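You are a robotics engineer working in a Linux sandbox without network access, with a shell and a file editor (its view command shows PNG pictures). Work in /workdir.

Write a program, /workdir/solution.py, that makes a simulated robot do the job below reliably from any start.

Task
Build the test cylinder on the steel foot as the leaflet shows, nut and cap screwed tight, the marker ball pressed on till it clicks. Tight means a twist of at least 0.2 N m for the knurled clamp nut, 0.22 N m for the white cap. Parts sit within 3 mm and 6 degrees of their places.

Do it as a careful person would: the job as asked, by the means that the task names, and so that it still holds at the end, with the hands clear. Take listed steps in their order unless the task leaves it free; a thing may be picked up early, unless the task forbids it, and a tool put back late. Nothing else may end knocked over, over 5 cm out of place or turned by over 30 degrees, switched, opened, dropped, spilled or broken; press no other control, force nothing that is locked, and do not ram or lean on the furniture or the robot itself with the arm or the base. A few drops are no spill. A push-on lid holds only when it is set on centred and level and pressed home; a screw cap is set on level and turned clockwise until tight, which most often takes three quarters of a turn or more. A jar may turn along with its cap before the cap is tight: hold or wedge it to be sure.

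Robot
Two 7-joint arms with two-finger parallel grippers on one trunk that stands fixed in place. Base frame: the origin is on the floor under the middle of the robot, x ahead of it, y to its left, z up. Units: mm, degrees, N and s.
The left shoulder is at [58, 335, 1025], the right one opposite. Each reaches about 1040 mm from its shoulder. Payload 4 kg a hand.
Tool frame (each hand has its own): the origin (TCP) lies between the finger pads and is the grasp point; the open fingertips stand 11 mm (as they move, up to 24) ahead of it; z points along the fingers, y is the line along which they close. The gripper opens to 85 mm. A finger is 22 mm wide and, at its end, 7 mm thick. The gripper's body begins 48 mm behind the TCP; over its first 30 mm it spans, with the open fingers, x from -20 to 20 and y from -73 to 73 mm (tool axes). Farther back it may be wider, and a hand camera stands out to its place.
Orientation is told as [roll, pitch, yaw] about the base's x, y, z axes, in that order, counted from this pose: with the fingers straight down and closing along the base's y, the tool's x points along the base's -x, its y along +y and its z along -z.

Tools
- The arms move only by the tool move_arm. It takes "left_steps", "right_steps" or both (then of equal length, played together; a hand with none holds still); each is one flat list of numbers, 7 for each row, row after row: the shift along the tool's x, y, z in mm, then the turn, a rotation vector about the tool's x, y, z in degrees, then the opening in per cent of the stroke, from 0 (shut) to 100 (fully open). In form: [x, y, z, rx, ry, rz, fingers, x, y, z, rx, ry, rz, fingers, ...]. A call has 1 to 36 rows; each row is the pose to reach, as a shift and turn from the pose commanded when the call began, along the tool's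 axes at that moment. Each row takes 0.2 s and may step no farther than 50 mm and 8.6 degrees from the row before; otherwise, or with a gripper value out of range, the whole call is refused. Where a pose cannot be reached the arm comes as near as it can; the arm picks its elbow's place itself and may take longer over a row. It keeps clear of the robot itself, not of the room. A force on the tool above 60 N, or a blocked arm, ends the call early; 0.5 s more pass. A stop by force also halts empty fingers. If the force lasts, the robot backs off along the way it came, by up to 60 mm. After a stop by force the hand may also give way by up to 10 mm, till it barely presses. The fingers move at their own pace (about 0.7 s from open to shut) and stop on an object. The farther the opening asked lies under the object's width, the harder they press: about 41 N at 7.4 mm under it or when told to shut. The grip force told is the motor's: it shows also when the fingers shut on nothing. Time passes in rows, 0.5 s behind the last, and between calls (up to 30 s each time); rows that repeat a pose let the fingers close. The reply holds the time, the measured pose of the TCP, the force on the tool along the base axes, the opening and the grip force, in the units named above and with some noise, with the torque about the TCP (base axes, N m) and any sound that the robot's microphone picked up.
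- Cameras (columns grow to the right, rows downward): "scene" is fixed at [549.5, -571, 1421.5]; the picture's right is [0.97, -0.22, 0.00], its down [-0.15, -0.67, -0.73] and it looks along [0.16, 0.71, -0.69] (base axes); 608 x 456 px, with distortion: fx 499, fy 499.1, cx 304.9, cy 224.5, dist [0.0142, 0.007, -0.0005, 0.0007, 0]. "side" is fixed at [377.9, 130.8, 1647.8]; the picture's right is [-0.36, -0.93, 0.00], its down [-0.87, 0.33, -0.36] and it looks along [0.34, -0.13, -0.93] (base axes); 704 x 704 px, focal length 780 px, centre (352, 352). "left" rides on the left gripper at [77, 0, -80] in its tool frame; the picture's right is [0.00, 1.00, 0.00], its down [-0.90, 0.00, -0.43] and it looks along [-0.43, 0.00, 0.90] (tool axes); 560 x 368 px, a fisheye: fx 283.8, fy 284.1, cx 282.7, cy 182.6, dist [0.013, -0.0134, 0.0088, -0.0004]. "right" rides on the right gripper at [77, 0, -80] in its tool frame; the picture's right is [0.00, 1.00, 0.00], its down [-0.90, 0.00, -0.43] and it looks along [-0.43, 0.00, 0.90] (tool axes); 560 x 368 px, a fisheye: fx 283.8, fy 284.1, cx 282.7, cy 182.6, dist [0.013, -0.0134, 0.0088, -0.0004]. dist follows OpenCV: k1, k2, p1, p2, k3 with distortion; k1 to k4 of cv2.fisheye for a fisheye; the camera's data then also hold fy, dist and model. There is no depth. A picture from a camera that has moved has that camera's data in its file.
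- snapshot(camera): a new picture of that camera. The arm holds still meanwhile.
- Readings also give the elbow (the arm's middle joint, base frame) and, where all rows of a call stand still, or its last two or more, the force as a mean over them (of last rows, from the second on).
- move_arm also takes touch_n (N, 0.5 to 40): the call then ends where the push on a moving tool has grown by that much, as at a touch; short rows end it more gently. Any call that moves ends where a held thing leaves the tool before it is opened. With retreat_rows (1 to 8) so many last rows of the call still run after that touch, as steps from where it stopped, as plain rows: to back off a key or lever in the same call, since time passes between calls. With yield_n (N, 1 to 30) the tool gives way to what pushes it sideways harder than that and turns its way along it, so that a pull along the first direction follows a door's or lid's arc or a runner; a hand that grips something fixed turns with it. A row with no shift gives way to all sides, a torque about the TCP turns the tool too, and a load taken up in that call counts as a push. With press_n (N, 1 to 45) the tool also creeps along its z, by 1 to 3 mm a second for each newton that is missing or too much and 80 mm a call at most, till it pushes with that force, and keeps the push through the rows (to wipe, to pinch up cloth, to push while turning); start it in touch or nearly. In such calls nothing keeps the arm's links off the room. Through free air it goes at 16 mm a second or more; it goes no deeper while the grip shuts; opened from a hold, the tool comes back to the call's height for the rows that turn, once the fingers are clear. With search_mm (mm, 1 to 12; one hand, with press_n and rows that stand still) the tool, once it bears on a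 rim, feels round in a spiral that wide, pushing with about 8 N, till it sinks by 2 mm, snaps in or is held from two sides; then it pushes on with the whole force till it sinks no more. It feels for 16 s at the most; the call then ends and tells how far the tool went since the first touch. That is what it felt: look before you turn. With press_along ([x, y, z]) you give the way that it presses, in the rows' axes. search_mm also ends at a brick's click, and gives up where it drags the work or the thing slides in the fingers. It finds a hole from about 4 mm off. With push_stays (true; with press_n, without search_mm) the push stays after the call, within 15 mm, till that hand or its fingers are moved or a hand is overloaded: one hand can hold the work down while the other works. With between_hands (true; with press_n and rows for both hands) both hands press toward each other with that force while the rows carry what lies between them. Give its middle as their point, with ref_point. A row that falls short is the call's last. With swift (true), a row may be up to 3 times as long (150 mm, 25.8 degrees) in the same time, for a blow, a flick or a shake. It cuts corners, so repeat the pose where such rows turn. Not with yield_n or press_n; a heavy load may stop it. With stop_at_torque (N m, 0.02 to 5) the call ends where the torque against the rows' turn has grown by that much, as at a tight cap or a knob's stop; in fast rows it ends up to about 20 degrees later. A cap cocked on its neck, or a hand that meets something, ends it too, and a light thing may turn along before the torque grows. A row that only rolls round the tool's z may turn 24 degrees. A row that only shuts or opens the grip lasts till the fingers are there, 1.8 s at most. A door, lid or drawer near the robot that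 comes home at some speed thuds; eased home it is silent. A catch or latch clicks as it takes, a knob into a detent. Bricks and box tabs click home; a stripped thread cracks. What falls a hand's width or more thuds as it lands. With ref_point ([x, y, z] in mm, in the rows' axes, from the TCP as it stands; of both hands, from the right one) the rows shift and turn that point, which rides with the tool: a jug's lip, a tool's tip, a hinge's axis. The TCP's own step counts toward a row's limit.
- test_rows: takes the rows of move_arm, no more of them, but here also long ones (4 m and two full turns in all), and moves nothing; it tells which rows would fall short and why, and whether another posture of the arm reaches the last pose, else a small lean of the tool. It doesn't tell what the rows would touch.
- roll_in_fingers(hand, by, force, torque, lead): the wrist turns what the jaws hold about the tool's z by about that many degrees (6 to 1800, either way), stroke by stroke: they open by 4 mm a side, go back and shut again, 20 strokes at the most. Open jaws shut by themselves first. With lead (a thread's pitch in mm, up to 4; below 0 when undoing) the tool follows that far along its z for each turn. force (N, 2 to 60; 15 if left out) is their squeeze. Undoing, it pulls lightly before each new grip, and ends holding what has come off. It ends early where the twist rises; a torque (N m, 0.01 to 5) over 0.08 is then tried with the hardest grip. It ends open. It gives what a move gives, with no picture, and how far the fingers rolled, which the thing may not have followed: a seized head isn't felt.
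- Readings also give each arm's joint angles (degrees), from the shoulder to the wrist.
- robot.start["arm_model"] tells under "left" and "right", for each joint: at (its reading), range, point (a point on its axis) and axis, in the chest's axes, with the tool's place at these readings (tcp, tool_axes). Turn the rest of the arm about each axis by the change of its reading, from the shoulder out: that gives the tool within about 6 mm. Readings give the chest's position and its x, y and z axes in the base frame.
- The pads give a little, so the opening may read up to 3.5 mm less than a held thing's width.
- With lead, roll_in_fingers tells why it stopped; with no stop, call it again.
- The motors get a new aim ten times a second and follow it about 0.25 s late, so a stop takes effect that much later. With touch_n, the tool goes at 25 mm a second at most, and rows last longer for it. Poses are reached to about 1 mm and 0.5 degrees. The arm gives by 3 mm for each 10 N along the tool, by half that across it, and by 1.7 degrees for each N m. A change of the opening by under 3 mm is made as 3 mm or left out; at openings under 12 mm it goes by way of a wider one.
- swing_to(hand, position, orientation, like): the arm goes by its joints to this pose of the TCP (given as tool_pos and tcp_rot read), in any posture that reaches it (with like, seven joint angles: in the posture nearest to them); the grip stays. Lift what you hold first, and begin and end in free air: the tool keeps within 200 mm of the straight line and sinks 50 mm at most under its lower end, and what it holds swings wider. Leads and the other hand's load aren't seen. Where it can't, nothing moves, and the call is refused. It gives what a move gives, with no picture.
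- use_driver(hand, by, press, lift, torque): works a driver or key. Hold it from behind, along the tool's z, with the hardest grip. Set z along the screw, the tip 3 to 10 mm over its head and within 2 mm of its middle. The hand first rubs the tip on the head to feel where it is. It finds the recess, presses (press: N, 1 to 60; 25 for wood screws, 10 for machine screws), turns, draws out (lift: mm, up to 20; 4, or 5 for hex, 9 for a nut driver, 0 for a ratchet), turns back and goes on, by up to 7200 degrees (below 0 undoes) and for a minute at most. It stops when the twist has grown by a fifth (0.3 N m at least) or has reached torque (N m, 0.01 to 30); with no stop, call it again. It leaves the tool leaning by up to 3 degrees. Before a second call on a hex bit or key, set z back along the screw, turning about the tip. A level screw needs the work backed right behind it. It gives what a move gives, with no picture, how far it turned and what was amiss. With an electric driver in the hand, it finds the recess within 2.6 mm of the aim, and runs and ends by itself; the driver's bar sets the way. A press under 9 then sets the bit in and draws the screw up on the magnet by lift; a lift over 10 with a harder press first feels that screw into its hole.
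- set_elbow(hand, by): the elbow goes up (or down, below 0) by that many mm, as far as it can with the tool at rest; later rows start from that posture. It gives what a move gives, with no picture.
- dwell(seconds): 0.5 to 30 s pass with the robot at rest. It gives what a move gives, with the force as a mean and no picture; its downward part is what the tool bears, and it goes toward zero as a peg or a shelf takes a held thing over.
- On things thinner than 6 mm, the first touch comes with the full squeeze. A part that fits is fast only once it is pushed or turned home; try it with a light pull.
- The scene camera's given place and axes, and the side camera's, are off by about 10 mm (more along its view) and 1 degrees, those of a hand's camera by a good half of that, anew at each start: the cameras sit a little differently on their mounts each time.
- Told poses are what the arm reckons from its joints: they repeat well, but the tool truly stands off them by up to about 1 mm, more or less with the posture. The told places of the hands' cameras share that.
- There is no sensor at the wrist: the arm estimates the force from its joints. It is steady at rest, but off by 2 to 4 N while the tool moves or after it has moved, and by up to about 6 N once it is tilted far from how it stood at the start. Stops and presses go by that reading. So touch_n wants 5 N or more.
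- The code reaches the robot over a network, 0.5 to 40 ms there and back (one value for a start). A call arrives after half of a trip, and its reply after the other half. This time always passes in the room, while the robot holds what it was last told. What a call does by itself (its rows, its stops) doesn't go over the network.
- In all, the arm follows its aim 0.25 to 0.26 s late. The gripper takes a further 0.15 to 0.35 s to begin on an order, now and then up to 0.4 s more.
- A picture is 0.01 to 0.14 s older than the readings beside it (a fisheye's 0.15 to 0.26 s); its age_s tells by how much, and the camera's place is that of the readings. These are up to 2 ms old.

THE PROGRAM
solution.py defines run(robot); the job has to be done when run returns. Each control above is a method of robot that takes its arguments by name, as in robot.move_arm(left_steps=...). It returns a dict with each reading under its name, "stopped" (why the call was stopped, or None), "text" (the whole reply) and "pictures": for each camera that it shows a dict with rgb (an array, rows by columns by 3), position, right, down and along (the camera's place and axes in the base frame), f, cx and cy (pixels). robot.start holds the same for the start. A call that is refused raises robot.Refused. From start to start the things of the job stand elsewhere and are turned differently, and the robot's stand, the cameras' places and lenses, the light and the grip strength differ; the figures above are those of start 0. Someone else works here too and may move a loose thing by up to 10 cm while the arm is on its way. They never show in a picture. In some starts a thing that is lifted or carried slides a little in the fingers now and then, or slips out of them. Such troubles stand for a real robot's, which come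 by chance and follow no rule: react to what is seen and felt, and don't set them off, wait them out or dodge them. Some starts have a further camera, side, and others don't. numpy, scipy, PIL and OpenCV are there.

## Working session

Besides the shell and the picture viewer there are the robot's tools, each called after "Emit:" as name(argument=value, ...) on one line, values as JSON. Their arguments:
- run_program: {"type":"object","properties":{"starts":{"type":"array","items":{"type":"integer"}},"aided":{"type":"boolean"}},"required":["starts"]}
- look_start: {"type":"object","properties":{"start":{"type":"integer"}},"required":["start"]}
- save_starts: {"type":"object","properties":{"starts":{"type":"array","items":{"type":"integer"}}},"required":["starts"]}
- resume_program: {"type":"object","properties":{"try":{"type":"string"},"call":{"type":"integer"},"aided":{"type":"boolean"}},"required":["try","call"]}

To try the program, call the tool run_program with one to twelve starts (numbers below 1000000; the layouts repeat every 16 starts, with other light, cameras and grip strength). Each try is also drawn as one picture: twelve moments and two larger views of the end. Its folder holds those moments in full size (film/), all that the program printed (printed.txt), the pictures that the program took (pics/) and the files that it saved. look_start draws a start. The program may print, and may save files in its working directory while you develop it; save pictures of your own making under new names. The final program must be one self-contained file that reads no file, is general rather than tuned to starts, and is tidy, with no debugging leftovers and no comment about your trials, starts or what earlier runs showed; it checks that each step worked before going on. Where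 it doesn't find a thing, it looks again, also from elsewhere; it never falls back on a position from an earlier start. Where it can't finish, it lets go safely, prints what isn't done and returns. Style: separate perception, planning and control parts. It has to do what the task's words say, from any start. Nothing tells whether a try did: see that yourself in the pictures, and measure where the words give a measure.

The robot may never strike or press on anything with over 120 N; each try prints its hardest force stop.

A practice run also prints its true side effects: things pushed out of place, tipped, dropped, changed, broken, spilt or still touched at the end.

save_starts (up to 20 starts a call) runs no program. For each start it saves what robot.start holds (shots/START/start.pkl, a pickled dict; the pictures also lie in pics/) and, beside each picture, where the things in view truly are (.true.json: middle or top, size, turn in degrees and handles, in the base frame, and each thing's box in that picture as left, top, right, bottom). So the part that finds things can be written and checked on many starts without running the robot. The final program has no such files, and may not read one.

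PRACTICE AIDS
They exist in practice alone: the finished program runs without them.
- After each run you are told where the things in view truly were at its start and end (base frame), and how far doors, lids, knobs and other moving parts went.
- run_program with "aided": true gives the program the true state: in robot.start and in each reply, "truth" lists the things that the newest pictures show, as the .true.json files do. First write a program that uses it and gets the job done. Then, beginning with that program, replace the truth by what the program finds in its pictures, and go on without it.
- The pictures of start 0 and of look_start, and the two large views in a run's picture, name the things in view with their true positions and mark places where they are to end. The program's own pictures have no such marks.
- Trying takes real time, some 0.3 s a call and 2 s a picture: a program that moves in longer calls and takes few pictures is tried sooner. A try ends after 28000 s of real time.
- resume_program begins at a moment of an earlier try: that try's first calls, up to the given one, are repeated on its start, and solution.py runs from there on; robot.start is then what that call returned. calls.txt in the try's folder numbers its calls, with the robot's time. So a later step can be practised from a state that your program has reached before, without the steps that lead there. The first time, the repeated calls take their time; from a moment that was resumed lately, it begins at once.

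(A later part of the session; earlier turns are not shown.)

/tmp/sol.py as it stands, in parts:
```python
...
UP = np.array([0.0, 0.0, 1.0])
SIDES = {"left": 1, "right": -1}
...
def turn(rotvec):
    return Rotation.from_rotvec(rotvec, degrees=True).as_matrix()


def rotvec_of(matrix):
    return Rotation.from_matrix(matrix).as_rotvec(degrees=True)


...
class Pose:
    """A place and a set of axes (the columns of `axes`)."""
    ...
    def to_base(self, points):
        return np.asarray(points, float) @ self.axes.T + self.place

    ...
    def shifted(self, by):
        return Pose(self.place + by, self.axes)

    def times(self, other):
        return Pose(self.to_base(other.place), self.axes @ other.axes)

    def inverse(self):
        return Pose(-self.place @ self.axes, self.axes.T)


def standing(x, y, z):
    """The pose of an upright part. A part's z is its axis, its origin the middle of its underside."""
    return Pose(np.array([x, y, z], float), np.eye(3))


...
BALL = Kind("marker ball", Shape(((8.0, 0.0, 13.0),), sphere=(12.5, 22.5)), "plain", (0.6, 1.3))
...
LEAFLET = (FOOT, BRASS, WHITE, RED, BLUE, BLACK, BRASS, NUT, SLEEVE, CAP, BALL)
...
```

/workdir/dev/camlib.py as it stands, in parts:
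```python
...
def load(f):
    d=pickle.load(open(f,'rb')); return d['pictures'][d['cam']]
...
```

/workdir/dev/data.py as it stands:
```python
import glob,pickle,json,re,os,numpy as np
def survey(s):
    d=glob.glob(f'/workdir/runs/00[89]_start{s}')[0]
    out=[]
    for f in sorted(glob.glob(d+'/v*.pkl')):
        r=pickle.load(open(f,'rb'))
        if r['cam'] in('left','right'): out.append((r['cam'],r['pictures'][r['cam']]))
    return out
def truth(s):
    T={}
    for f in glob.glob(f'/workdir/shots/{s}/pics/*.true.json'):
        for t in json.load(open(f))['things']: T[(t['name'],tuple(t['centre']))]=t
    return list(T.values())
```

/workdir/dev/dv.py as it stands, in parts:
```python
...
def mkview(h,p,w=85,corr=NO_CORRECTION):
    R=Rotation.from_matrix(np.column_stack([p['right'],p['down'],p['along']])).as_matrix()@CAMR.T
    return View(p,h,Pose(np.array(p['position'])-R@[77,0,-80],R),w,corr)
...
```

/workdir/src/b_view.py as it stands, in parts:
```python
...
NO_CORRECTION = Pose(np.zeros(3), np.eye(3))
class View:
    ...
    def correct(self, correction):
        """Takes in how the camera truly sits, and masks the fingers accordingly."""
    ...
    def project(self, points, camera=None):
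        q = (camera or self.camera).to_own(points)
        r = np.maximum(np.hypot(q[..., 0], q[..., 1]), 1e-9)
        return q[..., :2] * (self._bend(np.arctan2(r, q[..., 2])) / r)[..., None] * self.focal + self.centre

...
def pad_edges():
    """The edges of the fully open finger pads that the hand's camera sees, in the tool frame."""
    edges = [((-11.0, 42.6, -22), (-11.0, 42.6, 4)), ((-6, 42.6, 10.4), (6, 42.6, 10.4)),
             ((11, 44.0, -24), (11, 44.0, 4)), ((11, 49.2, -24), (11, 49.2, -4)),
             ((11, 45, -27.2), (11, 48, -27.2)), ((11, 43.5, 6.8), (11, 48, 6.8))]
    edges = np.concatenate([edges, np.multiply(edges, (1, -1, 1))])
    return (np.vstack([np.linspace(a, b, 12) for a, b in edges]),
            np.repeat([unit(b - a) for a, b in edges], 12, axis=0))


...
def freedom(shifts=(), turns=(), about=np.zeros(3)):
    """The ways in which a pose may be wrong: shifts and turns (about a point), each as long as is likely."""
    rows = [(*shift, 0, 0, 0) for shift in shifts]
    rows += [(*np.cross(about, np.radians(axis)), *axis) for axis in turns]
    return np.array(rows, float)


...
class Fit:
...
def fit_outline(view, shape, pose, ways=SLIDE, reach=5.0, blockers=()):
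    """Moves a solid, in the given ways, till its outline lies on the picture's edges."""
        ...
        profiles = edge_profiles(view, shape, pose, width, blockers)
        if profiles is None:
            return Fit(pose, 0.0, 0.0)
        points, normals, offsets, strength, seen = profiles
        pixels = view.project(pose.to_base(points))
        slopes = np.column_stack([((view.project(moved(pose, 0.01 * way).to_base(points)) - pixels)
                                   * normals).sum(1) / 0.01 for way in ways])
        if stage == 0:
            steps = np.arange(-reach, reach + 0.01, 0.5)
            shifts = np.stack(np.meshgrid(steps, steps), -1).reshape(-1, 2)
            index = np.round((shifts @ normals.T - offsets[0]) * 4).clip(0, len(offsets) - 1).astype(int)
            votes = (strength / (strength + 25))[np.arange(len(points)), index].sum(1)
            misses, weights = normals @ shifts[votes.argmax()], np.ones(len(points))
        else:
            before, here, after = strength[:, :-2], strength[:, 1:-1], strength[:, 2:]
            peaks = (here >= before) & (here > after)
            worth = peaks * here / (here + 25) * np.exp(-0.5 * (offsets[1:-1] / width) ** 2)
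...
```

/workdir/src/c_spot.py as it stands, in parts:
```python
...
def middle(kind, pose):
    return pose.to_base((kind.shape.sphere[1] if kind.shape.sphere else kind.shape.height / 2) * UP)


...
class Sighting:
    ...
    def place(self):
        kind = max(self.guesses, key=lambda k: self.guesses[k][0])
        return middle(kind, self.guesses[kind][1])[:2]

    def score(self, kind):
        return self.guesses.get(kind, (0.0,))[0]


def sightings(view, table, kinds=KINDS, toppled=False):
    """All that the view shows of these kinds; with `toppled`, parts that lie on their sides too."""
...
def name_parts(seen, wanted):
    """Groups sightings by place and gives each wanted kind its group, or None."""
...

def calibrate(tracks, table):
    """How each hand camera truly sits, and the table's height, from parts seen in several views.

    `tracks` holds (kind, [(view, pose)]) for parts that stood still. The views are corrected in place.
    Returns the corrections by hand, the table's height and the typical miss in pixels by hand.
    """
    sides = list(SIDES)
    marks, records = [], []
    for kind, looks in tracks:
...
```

```bash
cd /workdir/src; python3 - <<'E'
s=open('b_view.py').read()
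s=s.replace("    edges = np.concatenate([edges, np.multiply(edges, (1, -1, 1))])\n","    edges = np.concatenate([edges, np.multiply(edges, (1, -1, 1))]) + (0.0, 0.45, 0.0)\n")
s=s.replace("steps = np.arange(-reach, reach + 0.01, 0.5)","steps = np.linspace(-reach, reach, min(int(4 * reach) + 1, 73))")
open('b_view.py','w').write(s)
s=open('c_spot.py').read()
a=s.index('def calibrate(')
s=s[:a]+'''def mount_from_pads(views):
    """How a hand's camera truly sits against its told place, judged by the open fingers; or None."""
    ways = freedom(10 * np.eye(3), np.eye(3), views[0].tool.place)
    best, its_view = Fit(None, 0.0, 0.0), None
    for view in views:
        ways = freedom(10 * np.eye(3), np.eye(3), view.tool.place)
        for depth in sorted(np.arange(-27, 28, 3), key=abs):
            fit = fit_outline(view, pad_edges(), view.tool.shifted(depth * view.told.axes[:, 2]), ways, 36.0)
            if fit.support > 0.5:
                fit = fit_outline(view, pad_edges(), fit.pose, ways, 3.0)
            if fit.support > best.support:
                best, its_view = fit, view
            if best.support > 0.96:
                break
        if best.support > 0.96:
            break
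    if best.support < 0.8:
        return None
    return its_view.told.inverse().times(its_view.tool).times(best.pose.inverse()).times(its_view.told)


def calibrate(tracks, mounts, table):
    """Refines the cameras' mounts and the table's height on parts that several views show.

    `tracks` holds (kind, [(view, pose)]) for parts that stood still. Returns the mounts and the height.
    """
    sides = list(SIDES)
    marks, by_view = [], {}
    for kind, looks in tracks:
        height = kind.shape.sphere[0] if kind is BALL else max(t[2] for t in kind.shape.tiers if t[0] > 5)
        for side in sides:
            own = [(view, middle(kind, pose) if kind is BALL else pose.to_base(height * UP))
                   for view, pose in looks if view.side == side]
            if len(own) > 1:
                for view, point in own:
                    by_view.setdefault(view, []).append((len(marks), view.project(point)))
                marks.append([*np.median([point[:2] for _, point in own], axis=0), height])
    marks = np.array(marks).reshape(-1, 3)
    pads = np.array([0.0, 38.0, 98.0])          # where the pads are in a camera's frame: it turns about them
    likely = np.concatenate([[0.4, 0.4, 0.4, 0.35, 0.15, 0.15] if mounts[side] is not NO_CORRECTION
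                             else [10, 10, 15, 1, 1, 1] for side in sides] + [[30.0], [0.25] * 3 * len(by_view)])

    def refined(x):
        return {side: mounts[side].times(Pose(shift + pads - turn(rotvec) @ pads, turn(rotvec)))
                for side, (shift, rotvec) in zip(sides, x[:12].reshape(2, 2, 3))}

    def residuals(x):
        points = marks + np.column_stack([x[len(likely):].reshape(-1, 2), np.full(len(marks), table + x[12])])
        cameras, errors = refined(x), x[13:len(likely)].reshape(-1, 3)
        misses = [view.project(points[[mark for mark, _ in own]], view.told.times(cameras[view.side]).shifted(error))
                  - [pixel for _, pixel in own] for (view, own), error in zip(by_view.items(), errors)]
        return np.concatenate([miss.ravel() / 0.3 for miss in misses] + [x[:len(likely)] / likely])

    x = least_squares(residuals, np.zeros(len(likely) + 2 * len(marks)), loss="soft_l1", max_nfev=12).x
    return refined(x), table + x[12]


'''
s=s.replace("    ways = freedom(10 * np.eye(3), np.eye(3), views[0].tool.place)\n","")
open('c_spot.py','w').write(s)
E
cat > /tmp/t3.py <<'E'
import sys; sys.path.insert(0,'/workdir/dev')
from dv import *
import time
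CAL={};TC=pickle.load(open('/tmp/tc.pkl','rb')); D=[]; TB=[]
for s in range(16):
    T=truth(s); t0=time.time()
    V=[mkview(h,p) for h,p in survey(s)[:10]]; table=740
    cor={h:mount_from_pads([v for v in V if v.side==h][::-1]) for h in SIDES}; t1=time.time()
    if None in cor.values(): print('PAD FAIL',s); cor={h:c or NO_CORRECTION for h,c in cor.items()}
    for v in V: v.correct(cor[v.side])
    seen=[x for v in V for x in sightings(v,table)]
    named,sc=name_parts(seen,LEAFLET)
    tr=[(kd,[(x.view,x.guesses[kd][1]) for x in g if x.score(kd)>.45]) for kd,g in zip(LEAFLET,named) if g]; t2=time.time()
    cor,table=calibrate(tr,cor,table); TB.append(table)
    for v in V: v.correct(cor[v.side])
    E={'left':[],'right':[]}
    for kd,looks in tr:
        for v,p in looks:
            if kd is BALL: continue
            c=fit_outline(v,kd.shape,standing(*p.place[:2],table)).pose.place[:2]
            E[v.side].append(min([c-t['centre'][:2] for t in T if t['name']==kd.name],key=np.linalg.norm))
    for h in E:
        D.append([*(cor[h].place-TC[s,h].place),*(rotvec_of(cor[h].axes)-rotvec_of(TC[s,h].axes))])
        print(s,h,'%.1f %.1f %.1f'%(t1-t0,t2-t1,time.time()-t2),'table %.1f'%table,np.array(D[-1]),len(E[h]),'err',np.median(E[h],0),np.median(np.abs(E[h]-np.median(E[h],0)),0)*1.5)
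    CAL[s]=cor,table
print(np.mean(D,0),np.std(D,0),np.mean(TB),np.std(TB))
pickle.dump(CAL,open('/tmp/cal2.pkl','wb'))
E
time python3 /tmp/t3.py
```

```text
0 left 0.3 1.9 0.4 table 741.2 [-0.41 -1.04  0.73 -0.28  0.04  0.1 ] 35 err [-1.65  2.16] [0.66 0.92]
0 right 0.3 1.9 0.4 table 741.2 [ 0.81 -0.05  0.72 -0.11 -0.08  0.06] 31 err [-0.14 -3.61] [1.02 0.79]
1 left 0.5 1.6 0.4 table 738.7 [-0.38 -0.23  0.11  0.02  0.04 -0.05] 28 err [ 0.35 -0.6 ] [0.35 0.81]
1 right 0.5 1.6 0.4 table 738.7 [ 0.05  1.82  0.77  0.38 -0.03 -0.07] 19 err [0.02 1.61] [0.3  1.16]
2 left 0.3 1.7 0.3 table 740.2 [-0.4   0.24  0.11 -0.    0.06 -0.06] 30 err [0.4  0.73] [0.75 0.3 ]
2 right 0.3 1.7 0.3 table 740.2 [-0.79  0.44  1.29  0.06  0.04 -0.03] 19 err [-0.82 -1.45] [0.47 0.44]
3 left 0.3 1.8 0.3 table 739.3 [ 0.97  0.3  -0.23  0.1  -0.16  0.06] 34 err [ 0.09 -0.01] [0.58 0.84]
3 right 0.3 1.8 0.3 table 739.3 [-0.14 -0.89  0.   -0.12  0.02  0.07] 24 err [0.97 1.03] [0.74 0.76]
4 left 0.6 1.3 0.4 table 738.4 [-0.58  0.64  0.53  0.16  0.08  0.1 ] 27 err [-0.7   0.28] [0.67 1.12]
4 right 0.6 1.3 0.4 table 738.4 [-0.29 -0.32 -0.19 -0.04  0.08 -0.01] 26 err [ 0.67 -1.15] [0.66 1.03]
5 left 0.2 1.7 0.4 table 740.3 [-0.39 -0.07  0.01 -0.01  0.03 -0.1 ] 30 err [ 0.48 -0.11] [0.48 0.56]
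5 right 0.2 1.7 0.4 table 740.3 [ 0.04  0.14 -0.15 -0.   -0.01  0.  ] 28 err [-0.53  0.89] [0.46 0.4 ]
6 left 0.3 1.8 0.4 table 739.8 [-0.04 -0.46 -0.21 -0.07  0.    0.1 ] 30 err [ 0.37 -0.42] [0.47 0.73]
6 right 0.3 1.8 0.4 table 739.8 [-0.62  0.    0.75 -0.01  0.08 -0.11] 27 err [-0.76 -1.91] [0.47 0.85]
7 left 0.3 1.8 0.3 table 738.8 [-0.01 -0.16  0.15  0.03 -0.01  0.03] 32 err [-0.23 -0.16] [0.85 0.95]
7 right 0.3 1.8 0.3 table 738.8 [-0.71  0.52  0.25  0.11  0.12  0.14] 26 err [ 0.01 -1.52] [0.55 0.83]
8 left 0.3 2.0 0.5 table 739.1 [ 0.08  0.28  0.42  0.04 -0.01  0.06] 35 err [-1.77  0.3 ] [0.42 0.59]
8 right 0.3 2.0 0.5 table 739.1 [-0.02  0.01  0.95  0.01 -0.01  0.02] 34 err [0.48 0.19] [0.4  0.58]
9 left 0.3 1.8 0.4 table 739.1 [ 0.14 -0.01 -0.4   0.05 -0.02 -0.01] 31 err [ 0.96 -1.76] [0.48 0.79]
9 right 0.3 1.8 0.4 table 739.1 [-0.04 -0.22  0.22 -0.04  0.01  0.08] 30 err [ 0.86 -0.02] [0.48 0.41]
10 left 0.3 2.1 0.4 table 740.7 [ 0.36 -0.03  0.6  -0.01 -0.07  0.07] 34 err [-0.38  0.75] [0.38 0.48]
10 right 0.3 2.1 0.4 table 740.7 [-0.08 -0.41 -0.29 -0.12  0.02 -0.04] 24 err [-0.92 -1.74] [0.42 0.83]
11 left 0.3 1.5 0.3 table 739.2 [ 0.17  0.76  0.19  0.22 -0.06 -0.02] 23 err [ 1.06 -1.69] [0.52 1.26]
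11 right 0.3 1.5 0.3 table 739.2 [-0.37 -0.12 -0.64 -0.02  0.04  0.07] 29 err [-0.62  0.58] [0.43 0.5 ]
12 left 0.3 1.8 0.4 table 739.4 [ 1.33  3.4   0.06  0.64 -0.2   0.04] 31 err [-0.57 -0.78] [0.56 0.43]
12 right 0.3 1.8 0.4 table 739.4 [-0.49  0.11  0.63  0.01  0.08 -0.09] 30 err [-0.21  0.17] [0.45 0.53]
13 left 0.3 2.0 0.3 table 738.5 [ 0.17 -0.27 -0.29 -0.02 -0.04 -0.1 ] 35 err [ 1.07 -0.68] [0.77 0.87]
13 right 0.3 2.0 0.3 table 738.5 [ 0.13 -1.18 -0.26 -0.19 -0.03 -0.03] 22 err [-1.9   0.48] [0.28 0.46]
14 left 0.3 1.9 0.3 table 740.1 [-0.02  0.17  0.21  0.01  0.02  0.06] 34 err [0.   0.45] [0.58 0.54]
14 right 0.3 1.9 0.3 table 740.1 [-0.54  0.7   0.05  0.09  0.06 -0.08] 19 err [-1.78  0.91] [0.39 0.55]
15 left 0.3 2.0 0.4 table 738.1 [ 0.05 -0.45 -0.08 -0.02 -0.02  0.04] 36 err [-0.05  0.26] [0.42 0.98]
15 right 0.3 2.0 0.4 table 738.1 [-0.64  0.18 -0.61 -0.    0.07 -0.02] 25 err [-1.67 -1.08] [0.47 0.56]
[-0.08  0.12  0.17  0.03  0.    0.01] [0.47 0.81 0.46 0.16 0.07 0.07] 739.4306084692117 0.8542641030375633
real	0m40.219s
user	0m47.296s
sys	0m0.527s
```

```bash
cd /workdir; ls -la . src dev runs; wc -l src/*.py dev/*.py; cat src/a_head.py
```

```text
.:
total 40
drwxr-xr-x  8 agent agent 4096 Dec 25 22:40 .
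drwxr-xr-x 22 root  root  4096 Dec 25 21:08 ..
drwxr-xr-x  2 agent agent 4096 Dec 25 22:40 dev
drwxr-xr-x  2 agent agent 4096 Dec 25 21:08 pics
drwxr-xr-x 24 agent agent 4096 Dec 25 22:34 runs
drwxr-xr-x 18 agent agent 4096 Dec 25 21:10 shots
-rw-r--r--  1 agent agent 6198 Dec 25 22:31 solution.py
drwxr-xr-x  2 agent agent 4096 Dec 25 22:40 src
drwxr-xr-x  3 agent agent 4096 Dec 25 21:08 start0

dev:
total 64
drwxr-xr-x 2 agent agent 4096 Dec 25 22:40 .
drwxr-xr-x 8 agent agent 4096 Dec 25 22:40 ..
-rw-r--r-- 1 agent agent 1904 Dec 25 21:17 camlib.py
-rw-r--r-- 1 agent agent  502 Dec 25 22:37 data.py
-rw-r--r-- 1 agent agent 1417 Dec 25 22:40 dv.py
-rw-r--r-- 1 agent agent 1798 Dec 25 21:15 e1.py
-rw-r--r-- 1 agent agent 1915 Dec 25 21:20 e2.py
-rw-r--r-- 1 agent agent 1416 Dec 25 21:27 e3.py
-rw-r--r-- 1 agent agent 2094 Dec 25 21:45 e4.py
-rw-r--r-- 1 agent agent 2595 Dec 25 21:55 e5.py
-rw-r--r-- 1 agent agent 2764 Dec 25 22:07 e6.py
-rw-r--r-- 1 agent agent  953 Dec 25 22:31 e7.py
-rw-r--r-- 1 agent agent  803 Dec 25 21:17 mont.py
-rw-r--r-- 1 agent agent 2568 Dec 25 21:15 xlib.py
-rw-r--r-- 1 agent agent 1915 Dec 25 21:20 xplan.py
-rw-r--r-- 1 agent agent  762 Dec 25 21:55 xtr.py

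runs:
total 96
drwxr-xr-x 24 agent agent 4096 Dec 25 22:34 .
drwxr-xr-x  8 agent agent 4096 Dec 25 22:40 ..
drwxr-xr-x  4 agent agent 4096 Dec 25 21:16 002_start0
drwxr-xr-x  4 agent agent 4096 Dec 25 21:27 003_start0
drwxr-xr-x  4 agent agent 4096 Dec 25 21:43 004_start0
drwxr-xr-x  4 agent agent 4096 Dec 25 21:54 005_start0
drwxr-xr-x  4 agent agent 4096 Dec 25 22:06 006_start0
drwxr-xr-x  4 agent agent 4096 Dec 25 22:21 007_start0
drwxr-xr-x  4 agent agent 4096 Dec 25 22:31 008_start1
drwxr-xr-x  4 agent agent 4096 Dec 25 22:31 008_start11
drwxr-xr-x  4 agent agent 4096 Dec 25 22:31 008_start2
drwxr-xr-x  4 agent agent 4096 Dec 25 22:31 008_start5
drwxr-xr-x  4 agent agent 4096 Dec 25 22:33 009_start0
drwxr-xr-x  4 agent agent 4096 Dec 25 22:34 009_start10
drwxr-xr-x  4 agent agent 4096 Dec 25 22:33 009_start12
drwxr-xr-x  4 agent agent 4096 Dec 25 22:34 009_start13
drwxr-xr-x  4 agent agent 4096 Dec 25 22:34 009_start14
drwxr-xr-x  4 agent agent 4096 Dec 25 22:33 009_start15
drwxr-xr-x  4 agent agent 4096 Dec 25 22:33 009_start3
drwxr-xr-x  4 agent agent 4096 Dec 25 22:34 009_start4
drwxr-xr-x  4 agent agent 4096 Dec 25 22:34 009_start6
drwxr-xr-x  4 agent agent 4096 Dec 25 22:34 009_start7
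drwxr-xr-x  4 agent agent 4096 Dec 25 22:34 009_start8
drwxr-xr-x  4 agent agent 4096 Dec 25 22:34 009_start9

src:
total 40
drwxr-xr-x 2 agent agent  4096 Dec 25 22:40 .
drwxr-xr-x 8 agent agent  4096 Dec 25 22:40 ..
-rw-r--r-- 1 agent agent  5811 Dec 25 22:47 a_head.py
-rw-r--r-- 1 agent agent 11740 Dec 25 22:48 b_view.py
-rw-r--r-- 1 agent agent 10655 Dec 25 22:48 c_spot.py
  164 src/a_head.py
  219 src/b_view.py
  227 src/c_spot.py
   33 dev/camlib.py
   13 dev/data.py
   25 dev/dv.py
   29 dev/e1.py
   32 dev/e2.py
   28 dev/e3.py
   33 dev/e4.py
   35 dev/e5.py
   40 dev/e6.py
   19 dev/e7.py
   16 dev/mont.py
   46 dev/xlib.py
   38 dev/xplan.py
   13 dev/xtr.py
 1010 total
"""Builds the test cylinder on its steel foot.

The file has four parts: the kit's and the hand's geometry, perception (pictures to poses),
planning (poses to grasps and ways) and control (the arms, and the steps of the job).
Lengths are in mm and angles in degrees, in the robot's base frame unless said otherwise.
"""
from dataclasses import dataclass, field

import cv2
import numpy as np
from scipy.optimize import least_squares, linear_sum_assignment
from scipy.spatial.transform import Rotation

# ======================================================================================
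# Geometry
# ======================================================================================

UP = np.array([0.0, 0.0, 1.0])
SIDES = {"left": 1, "right": -1}
NOMINAL_TABLE = 740.0           # only seeds the calibration, which measures the table's height


def unit(v):
    return np.asarray(v, float) / np.linalg.norm(v)


def level(heading):
    """The level unit vector with this heading."""
    return np.array([np.cos(np.radians(heading)), np.sin(np.radians(heading)), 0.0])


def heading_of(v):
    return float(np.degrees(np.arctan2(v[1], v[0])))


def wrap(angle):
    return (angle + 180.0) % 360.0 - 180.0


def turn(rotvec):
    return Rotation.from_rotvec(rotvec, degrees=True).as_matrix()


def rotvec_of(matrix):
    return Rotation.from_matrix(matrix).as_rotvec(degrees=True)


def angle_between(a, b):
    return float(np.degrees(np.arctan2(np.linalg.norm(np.cross(a, b)), np.dot(a, b))))


def lean(heading, tilt):
    """Tool axes with the fingers `tilt` off straight down toward `heading`, the camera on top."""
    c, s = np.cos(np.radians(tilt)), np.sin(np.radians(tilt))
    x, z = c * level(heading) + s * UP, s * level(heading) - c * UP
    return np.column_stack([x, np.cross(z, x), z])


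def axes_about(axis):
    """Some right-handed axes whose z is `axis`."""
    x = unit(np.cross([0.0, 1.0, 0.0] if abs(axis[1]) < 0.9 else UP, axis))
    return np.column_stack([x, np.cross(axis, x), axis])


@dataclass(frozen=True)
class Pose:
    """A place and a set of axes (the columns of `axes`)."""
    place: np.ndarray
    axes: np.ndarray

    def to_base(self, points):
        return np.asarray(points, float) @ self.axes.T + self.place

    def to_own(self, points):
        return (np.asarray(points, float) - self.place) @ self.axes

    def shifted(self, by):
        return Pose(self.place + by, self.axes)

    def times(self, other):
        return Pose(self.to_base(other.place), self.axes @ other.axes)

    def inverse(self):
        return Pose(-self.place @ self.axes, self.axes.T)


def standing(x, y, z):
    """The pose of an upright part. A part's z is its axis, its origin the middle of its underside."""
    return Pose(np.array([x, y, z], float), np.eye(3))


@dataclass(frozen=True)
class Shape:
    """A solid of revolution: cylinders (radius, bottom, top), a bore and a sphere (radius, centre)."""
    tiers: tuple
    bore: float = 0.0
    sphere: tuple = ()

    @property
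    def radius(self):
        return max([tier[0] for tier in self.tiers] + list(self.sphere[:1]))

    @property
    def height(self):
        return max([tier[2] for tier in self.tiers] + [sum(self.sphere)])

    def raised(self, by):
        return tuple((r, low + by, high + by) for r, low, high in self.tiers)


@dataclass(frozen=True)
class Kind:
    name: str
    shape: Shape
    hue: str                    # the colour class of its pixels
    shade: tuple                # its top's brightness over the table's: least, most
    grip_height: float = 2.0    # where the low corner of the pads takes it


def ring(diameter, height):
    return Shape(((diameter / 2, 0.0, height),), bore=4.5)


ANY_SHADE = (0.0, 9.0)
FOOT = Kind("steel foot", Shape(((26.0, 0.0, 18.0), (21.5, 18.0, 26.0), (4.0, 26.0, 132.0), (2.5, 132.0, 153.0))),
            "plain", (0.6, 9.0))
BRASS = Kind("brass weight", ring(38, 15), "yellow", ANY_SHADE)
WHITE = Kind("white spacer", ring(28, 20), "plain", (1.1, 9.0))
RED = Kind("red damper", ring(38, 14), "red", ANY_SHADE)
BLUE = Kind("blue logger", ring(38, 20), "blue", ANY_SHADE)
BLACK = Kind("black spacer", ring(24, 15), "plain", (0.0, 0.55))
NUT = Kind("knurled clamp nut", Shape(((9.0, 0.0, 5.0), (13.0, 5.0, 15.0)), bore=4.2), "plain", (0.6, 9.0))
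SLEEVE = Kind("wooden sleeve", Shape(((26.0, 0.0, 136.0),), bore=22.0), "yellow", ANY_SHADE, 108.0)
CAP = Kind("white cap", Shape(((21.5, 0.0, 7.0), (26.0, 7.0, 22.0), (3.0, 22.0, 30.0))), "plain", (1.1, 9.0), 8.0)
BALL = Kind("marker ball", Shape(((8.0, 0.0, 13.0),), sphere=(12.5, 22.5)), "plain", (0.6, 1.3))
BALL_SLANT = 8.0                # how far the axis of the lying ball rises from its socket
KINDS = (FOOT, BRASS, WHITE, RED, BLUE, BLACK, NUT, SLEEVE, CAP, BALL)

# The leaflet's order. The foot comes first, as the part that all others go on.
LEAFLET = (FOOT, BRASS, WHITE, RED, BLUE, BLACK, BRASS, NUT, SLEEVE, CAP, BALL)


def fingertip(width):
    """How far the fingertips stand ahead of the TCP at this opening; the fingers swing on an arc."""
    return 24.2 - 57.15 * (1 - np.sqrt(1 - ((width / 2 - 6) / 57.15) ** 2))


def finger_boxes(width):
    """Both fingers as boxes (x range, y range, z range) in the tool frame."""
    tip, y = fingertip(width), width / 2
    return [box for s in (1, -1) for box in (
        ((-11, 11), (s * y, s * (y + 8)), (tip - 20, tip)),
        ((-13, 13), (s * y, s * (y + 16)), (tip - 40, tip - 20)),
        ((-20, 20), (s * y, s * (y + 32)), (-70, tip - 40)))]


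def box_surface(box, step):
    grid = np.stack(np.meshgrid(*[np.linspace(a, b, int(abs(b - a) / step) + 2) for a, b in box],
                                indexing="ij"), -1)
    outer = np.ones(grid.shape[:3], bool)
    outer[1:-1, 1:-1, 1:-1] = False
    return grid[outer]
```

```bash
cd /workdir; cat src/b_view.py
```

```text
# ======================================================================================
# Perception
# ======================================================================================

TABLE_RGB = np.array([136.0, 160.0, 143.0])     # pictures are balanced so that the table has this colour
NO_CORRECTION = Pose(np.zeros(3), np.eye(3))


class View:
    """A hand camera's picture, with the place of the camera and of the hand."""

    def __init__(self, picture, side, tool, width, correction=NO_CORRECTION):
        self.side, self.tool, self.width = side, tool, width
        axes = np.column_stack([picture["right"], picture["down"], picture["along"]])
        self.told = Pose(np.array(picture["position"], float), Rotation.from_matrix(axes).as_matrix())
        self.focal = np.array([picture["f"], picture["fy"]])
        self.centre = np.array([picture["cx"], picture["cy"]])
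        self.lens = np.array(picture["dist"], float)
        self.size = np.array(picture["rgb"].shape[1::-1])
        self.correct(correction)
        self._classify(cv2.GaussianBlur(picture["rgb"].astype(np.float32), (0, 0), 0.6))

    def correct(self, correction):
        """Takes in how the camera truly sits, and masks the fingers accordingly."""
        self.camera = self.told.times(correction)
        margin = 3.0 if correction is NO_CORRECTION else 1.5
        self.hidden = np.zeros(self.size[::-1], np.uint8)
        for box in finger_boxes(self.width):
            grown = [(min(a) - margin, max(a) + margin) for a in box]
            pixels = self.project(self.tool.to_base(box_surface(grown, 12)))
            cv2.fillConvexPoly(self.hidden, cv2.convexHull(np.round(pixels).astype(np.int32)), 1)

    def _bend(self, angle):
        return angle * (1 + sum(k * angle ** (2 * i + 2) for i, k in enumerate(self.lens)))

    def project(self, points, camera=None):
        q = (camera or self.camera).to_own(points)
        r = np.maximum(np.hypot(q[..., 0], q[..., 1]), 1e-9)
        return q[..., :2] * (self._bend(np.arctan2(r, q[..., 2])) / r)[..., None] * self.focal + self.centre

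    def on_level(self, pixels, z):
        """Where the rays through these pixels meet the level `z`; far away if they don't."""
        q = (np.asarray(pixels, float) - self.centre) / self.focal
        r = np.maximum(np.linalg.norm(q, axis=-1, keepdims=True), 1e-9)
        angle = r.copy()
        for _ in range(3):
            angle -= self._bend(angle) - r
        rays = np.concatenate([q / r * np.sin(angle), np.cos(angle)], -1) @ self.camera.axes.T
        return self.camera.place + rays * (z - self.camera.place[2]) / np.minimum(rays[..., 2:], -1e-3)

    def shows(self, pixels, border=2):
        """Which of these pixels lie in the picture and clear of the fingers."""
        inside = np.all((pixels >= border) & (pixels < self.size - 1 - border), axis=-1)
        return inside & (self.at(self.hidden, pixels) == 0)

    def at(self, layer, pixels):
        index = np.clip(np.round(pixels), 0, self.size - 1).astype(int)
        return layer[index[..., 1], index[..., 0]]

    def _classify(self, rgb):
        """Balances the colours on the table and sorts the pixels into colour classes."""
        def chroma(image):
            log = np.log(image + 8)
            return log[..., 1] - (log[..., 0] + log[..., 2]) / 2, log[..., 0] - log[..., 2]

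        green, warm = chroma(rgb)
        lit = (rgb[..., 1] > 60) & (rgb.max(-1) < 253) & (self.hidden == 0) & (abs(warm) < 0.5) & (green < 0.3)
        table = lit & (green > np.percentile(green[lit], 88) - 0.04) if lit.any() else ~lit
        self.rgb = rgb * (TABLE_RGB / np.median(rgb[table], axis=0)).astype(np.float32)
        green, warm = chroma(self.rgb)
        green, warm = green - chroma(TABLE_RGB)[0], warm - chroma(TABLE_RGB)[1]
        table = (np.hypot(green, warm / 2) < 0.06) & (self.rgb[..., 1] > 70)
        weight = cv2.blur(table.astype(np.float32), (61, 61)) + 1e-3
        around = (cv2.blur(self.rgb[..., 1] * table, (61, 61)) + 1e-3 * TABLE_RGB[1]) / weight
        self.shade = (self.rgb.mean(-1) / around).astype(np.float32)
        self.table = table & (self.shade > 0.5)
        red, blue = (warm > 0.4) & (green < -0.33), (warm < -0.3) & (self.shade > 0.25)
        yellow = (warm > 0.3) & ~red
        self.hues = {"red": red, "blue": blue, "yellow": yellow, "plain": ~(self.table | red | blue | yellow)}


# ---------- outlines of solids, and their fit to a picture's edges ----------

def circle(radius, z, count):
    """Points on a circle about the z axis, and their tangents."""
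    a = np.arange(count) * 2 * np.pi / count
    return (np.column_stack([radius * np.cos(a), radius * np.sin(a), np.full(count, z)]),
            np.column_stack([-np.sin(a), np.cos(a), np.zeros(count)]))


def hidden_by(shape, points, eye):
    """Which points the solid hides from the eye, all in the solid's frame."""
    ray = eye - points
    hidden = np.zeros(len(points), bool)
    rise = np.where(abs(ray[:, 2]) < 1e-6, 1e-6, ray[:, 2])
    nearest = -(points[:, :2] * ray[:, :2]).sum(1) / np.maximum((ray[:, :2] ** 2).sum(1), 1e-9)
    for radius, low, high in shape.tiers:
        t = np.sort([(low + 0.1 - points[:, 2]) / rise, (high - 0.1 - points[:, 2]) / rise], axis=0).clip(0, 1)
        closest = points[:, :2] + ray[:, :2] * nearest.clip(t[0], t[1])[:, None]
        hidden |= (t[1] > t[0]) & (np.linalg.norm(closest, axis=1) < radius - 0.1)
    if shape.sphere:
        offset = shape.sphere[1] * UP - points
        t = ((offset * ray).sum(1) / (ray ** 2).sum(1)).clip(0, 1)
        hidden |= np.linalg.norm(offset - ray * t[:, None], axis=1) < shape.sphere[0] - 0.1
    return hidden


def pad_edges():
    """The edges of the fully open finger pads that the hand's camera sees, in the tool frame."""
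    edges = [((-11.0, 42.6, -22), (-11.0, 42.6, 4)), ((-6, 42.6, 10.4), (6, 42.6, 10.4)),
             ((11, 44.0, -24), (11, 44.0, 4)), ((11, 49.2, -24), (11, 49.2, -4)),
             ((11, 45, -27.2), (11, 48, -27.2)), ((11, 43.5, 6.8), (11, 48, 6.8))]
    edges = np.concatenate([edges, np.multiply(edges, (1, -1, 1))]) + (0.0, 0.45, 0.0)
    return (np.vstack([np.linspace(a, b, 12) for a, b in edges]),
            np.repeat([unit(b - a) for a, b in edges], 12, axis=0))


def outline(shape, eye):
    """Points on the edges of a solid that the eye sees, and their tangents, in the solid's frame."""
    if not isinstance(shape, Shape):
        return shape            # edges that are given as they are
    pieces = []
    away, toward = np.hypot(eye[0], eye[1]), np.arctan2(eye[1], eye[0])
    for radius, low, high in shape.tiers:
        pieces += [circle(radius, z, int(12 + 2 * radius)) for z in (low, high)]
        heights = np.arange(low + 1.5, high - 1, 4.0)
        for sign in (1, -1) if away > 1.2 * radius else ():
            a = toward + sign * np.arccos(radius / away)
            line = radius * np.array([np.cos(a), np.sin(a), 0]) + heights[:, None] * UP
            pieces.append((line, np.tile(UP, (len(line), 1))))
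    if shape.bore:
        pieces.append(circle(shape.bore, shape.height if eye[2] > 0 else 0.0, int(12 + 2 * shape.bore)))
    if shape.sphere:
        radius, centre = shape.sphere[0], shape.sphere[1] * UP
        sine = radius / np.linalg.norm(eye - centre)
        points, tangents = circle(radius * np.sqrt(1 - sine ** 2), radius * sine, 44)
        axes = axes_about(unit(eye - centre))
        pieces.append((points @ axes.T + centre, tangents @ axes.T))
    points, tangents = map(np.vstack, zip(*pieces))
    seen = ~hidden_by(shape, points, eye)
    return points[seen], tangents[seen]


def freedom(shifts=(), turns=(), about=np.zeros(3)):
    """The ways in which a pose may be wrong: shifts and turns (about a point), each as long as is likely."""
    rows = [(*shift, 0, 0, 0) for shift in shifts]
    rows += [(*np.cross(about, np.radians(axis)), *axis) for axis in turns]
    return np.array(rows, float)


def moved(pose, twist):
    return Pose(turn(twist[3:]) @ pose.place + twist[:3], turn(twist[3:]) @ pose.axes)


SLIDE = freedom([(10, 0, 0), (0, 10, 0)])


@dataclass
class Fit:
    pose: Pose
    support: float      # the share of the seen outline that lies on an edge
    seen: float         # the share of the outline that the picture shows


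def edge_profiles(view, shape, pose, reach, blockers):
    """The picture's edge strength across the outline, at offsets of up to `reach` pixels."""
    points, tangents = outline(shape, pose.to_own(view.camera.place))
    pixels = view.project(pose.to_base(points))
    along = view.project(pose.to_base(points + 0.1 * tangents)) - pixels
    normals = along[:, ::-1] * (1, -1) / np.maximum(np.linalg.norm(along, axis=1, keepdims=True), 1e-9)
    shown = view.shows(pixels) | (not isinstance(shape, Shape))
    for other, its_pose in blockers:
        shown &= ~hidden_by(other, its_pose.to_own(pose.to_base(points)), its_pose.to_own(view.camera.place))
    if shown.sum() < 8:
        return None
    points, pixels, normals = points[shown], pixels[shown], normals[shown]
    offsets = np.arange(-reach - 1, reach + 1.01, 0.25)
    grid = (pixels[:, None] + offsets[:, None] * normals[:, None]).astype(np.float32)
    colours = cv2.remap(view.rgb, grid, None, cv2.INTER_CUBIC, borderMode=cv2.BORDER_REPLICATE)
    strength = np.linalg.norm(colours[:, 4:] - colours[:, :-4], axis=2)
    return points, normals, offsets[2:-2], strength, shown.mean()


def fit_outline(view, shape, pose, ways=SLIDE, reach=5.0, blockers=()):
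    """Moves a solid, in the given ways, till its outline lies on the picture's edges."""
    start, amounts, support, seen = pose, np.zeros(len(ways)), 0.0, 0.0
    for stage, width in enumerate((reach, 2.0, 1.5, 1.5)):
        profiles = edge_profiles(view, shape, pose, width, blockers)
        if profiles is None:
            return Fit(pose, 0.0, 0.0)
        points, normals, offsets, strength, seen = profiles
        pixels = view.project(pose.to_base(points))
        slopes = np.column_stack([((view.project(moved(pose, 0.01 * way).to_base(points)) - pixels)
                                   * normals).sum(1) / 0.01 for way in ways])
        if stage == 0:
            steps = np.linspace(-reach, reach, min(int(4 * reach) + 1, 73))
            shifts = np.stack(np.meshgrid(steps, steps), -1).reshape(-1, 2)
            index = np.round((shifts @ normals.T - offsets[0]) * 4).clip(0, len(offsets) - 1).astype(int)
            votes = (strength / (strength + 25))[np.arange(len(points)), index].sum(1)
            misses, weights = normals @ shifts[votes.argmax()], np.ones(len(points))
        else:
            before, here, after = strength[:, :-2], strength[:, 1:-1], strength[:, 2:]
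            peaks = (here >= before) & (here > after)
            worth = peaks * here / (here + 25) * np.exp(-0.5 * (offsets[1:-1] / width) ** 2)
            best = np.arange(len(points)), worth.argmax(1)
            curve = np.minimum(before[best] - 2 * here[best] + after[best], -1e-6)
            misses = offsets[1:-1][best[1]] + (0.125 * (before[best] - after[best]) / curve).clip(-0.2, 0.2)
            weights = peaks[best] * here[best] ** 2 / (here[best] ** 2 + 15 ** 2)
            support = float(np.mean(peaks[best] * (here[best] > 8) * (abs(misses) < 1.0)))
        step = np.zeros(len(ways))
        for _ in range(4):
            trust = weights / (1 + ((misses - slopes @ step) / 0.7) ** 2) / 1.5 ** 2 if stage else weights
            step = np.linalg.solve((slopes.T * trust) @ slopes + np.eye(len(ways)),
                                   (slopes.T * trust) @ misses - amounts)
        amounts += step
        pose = moved(start, amounts @ ways)
    return Fit(pose, support, seen)
```

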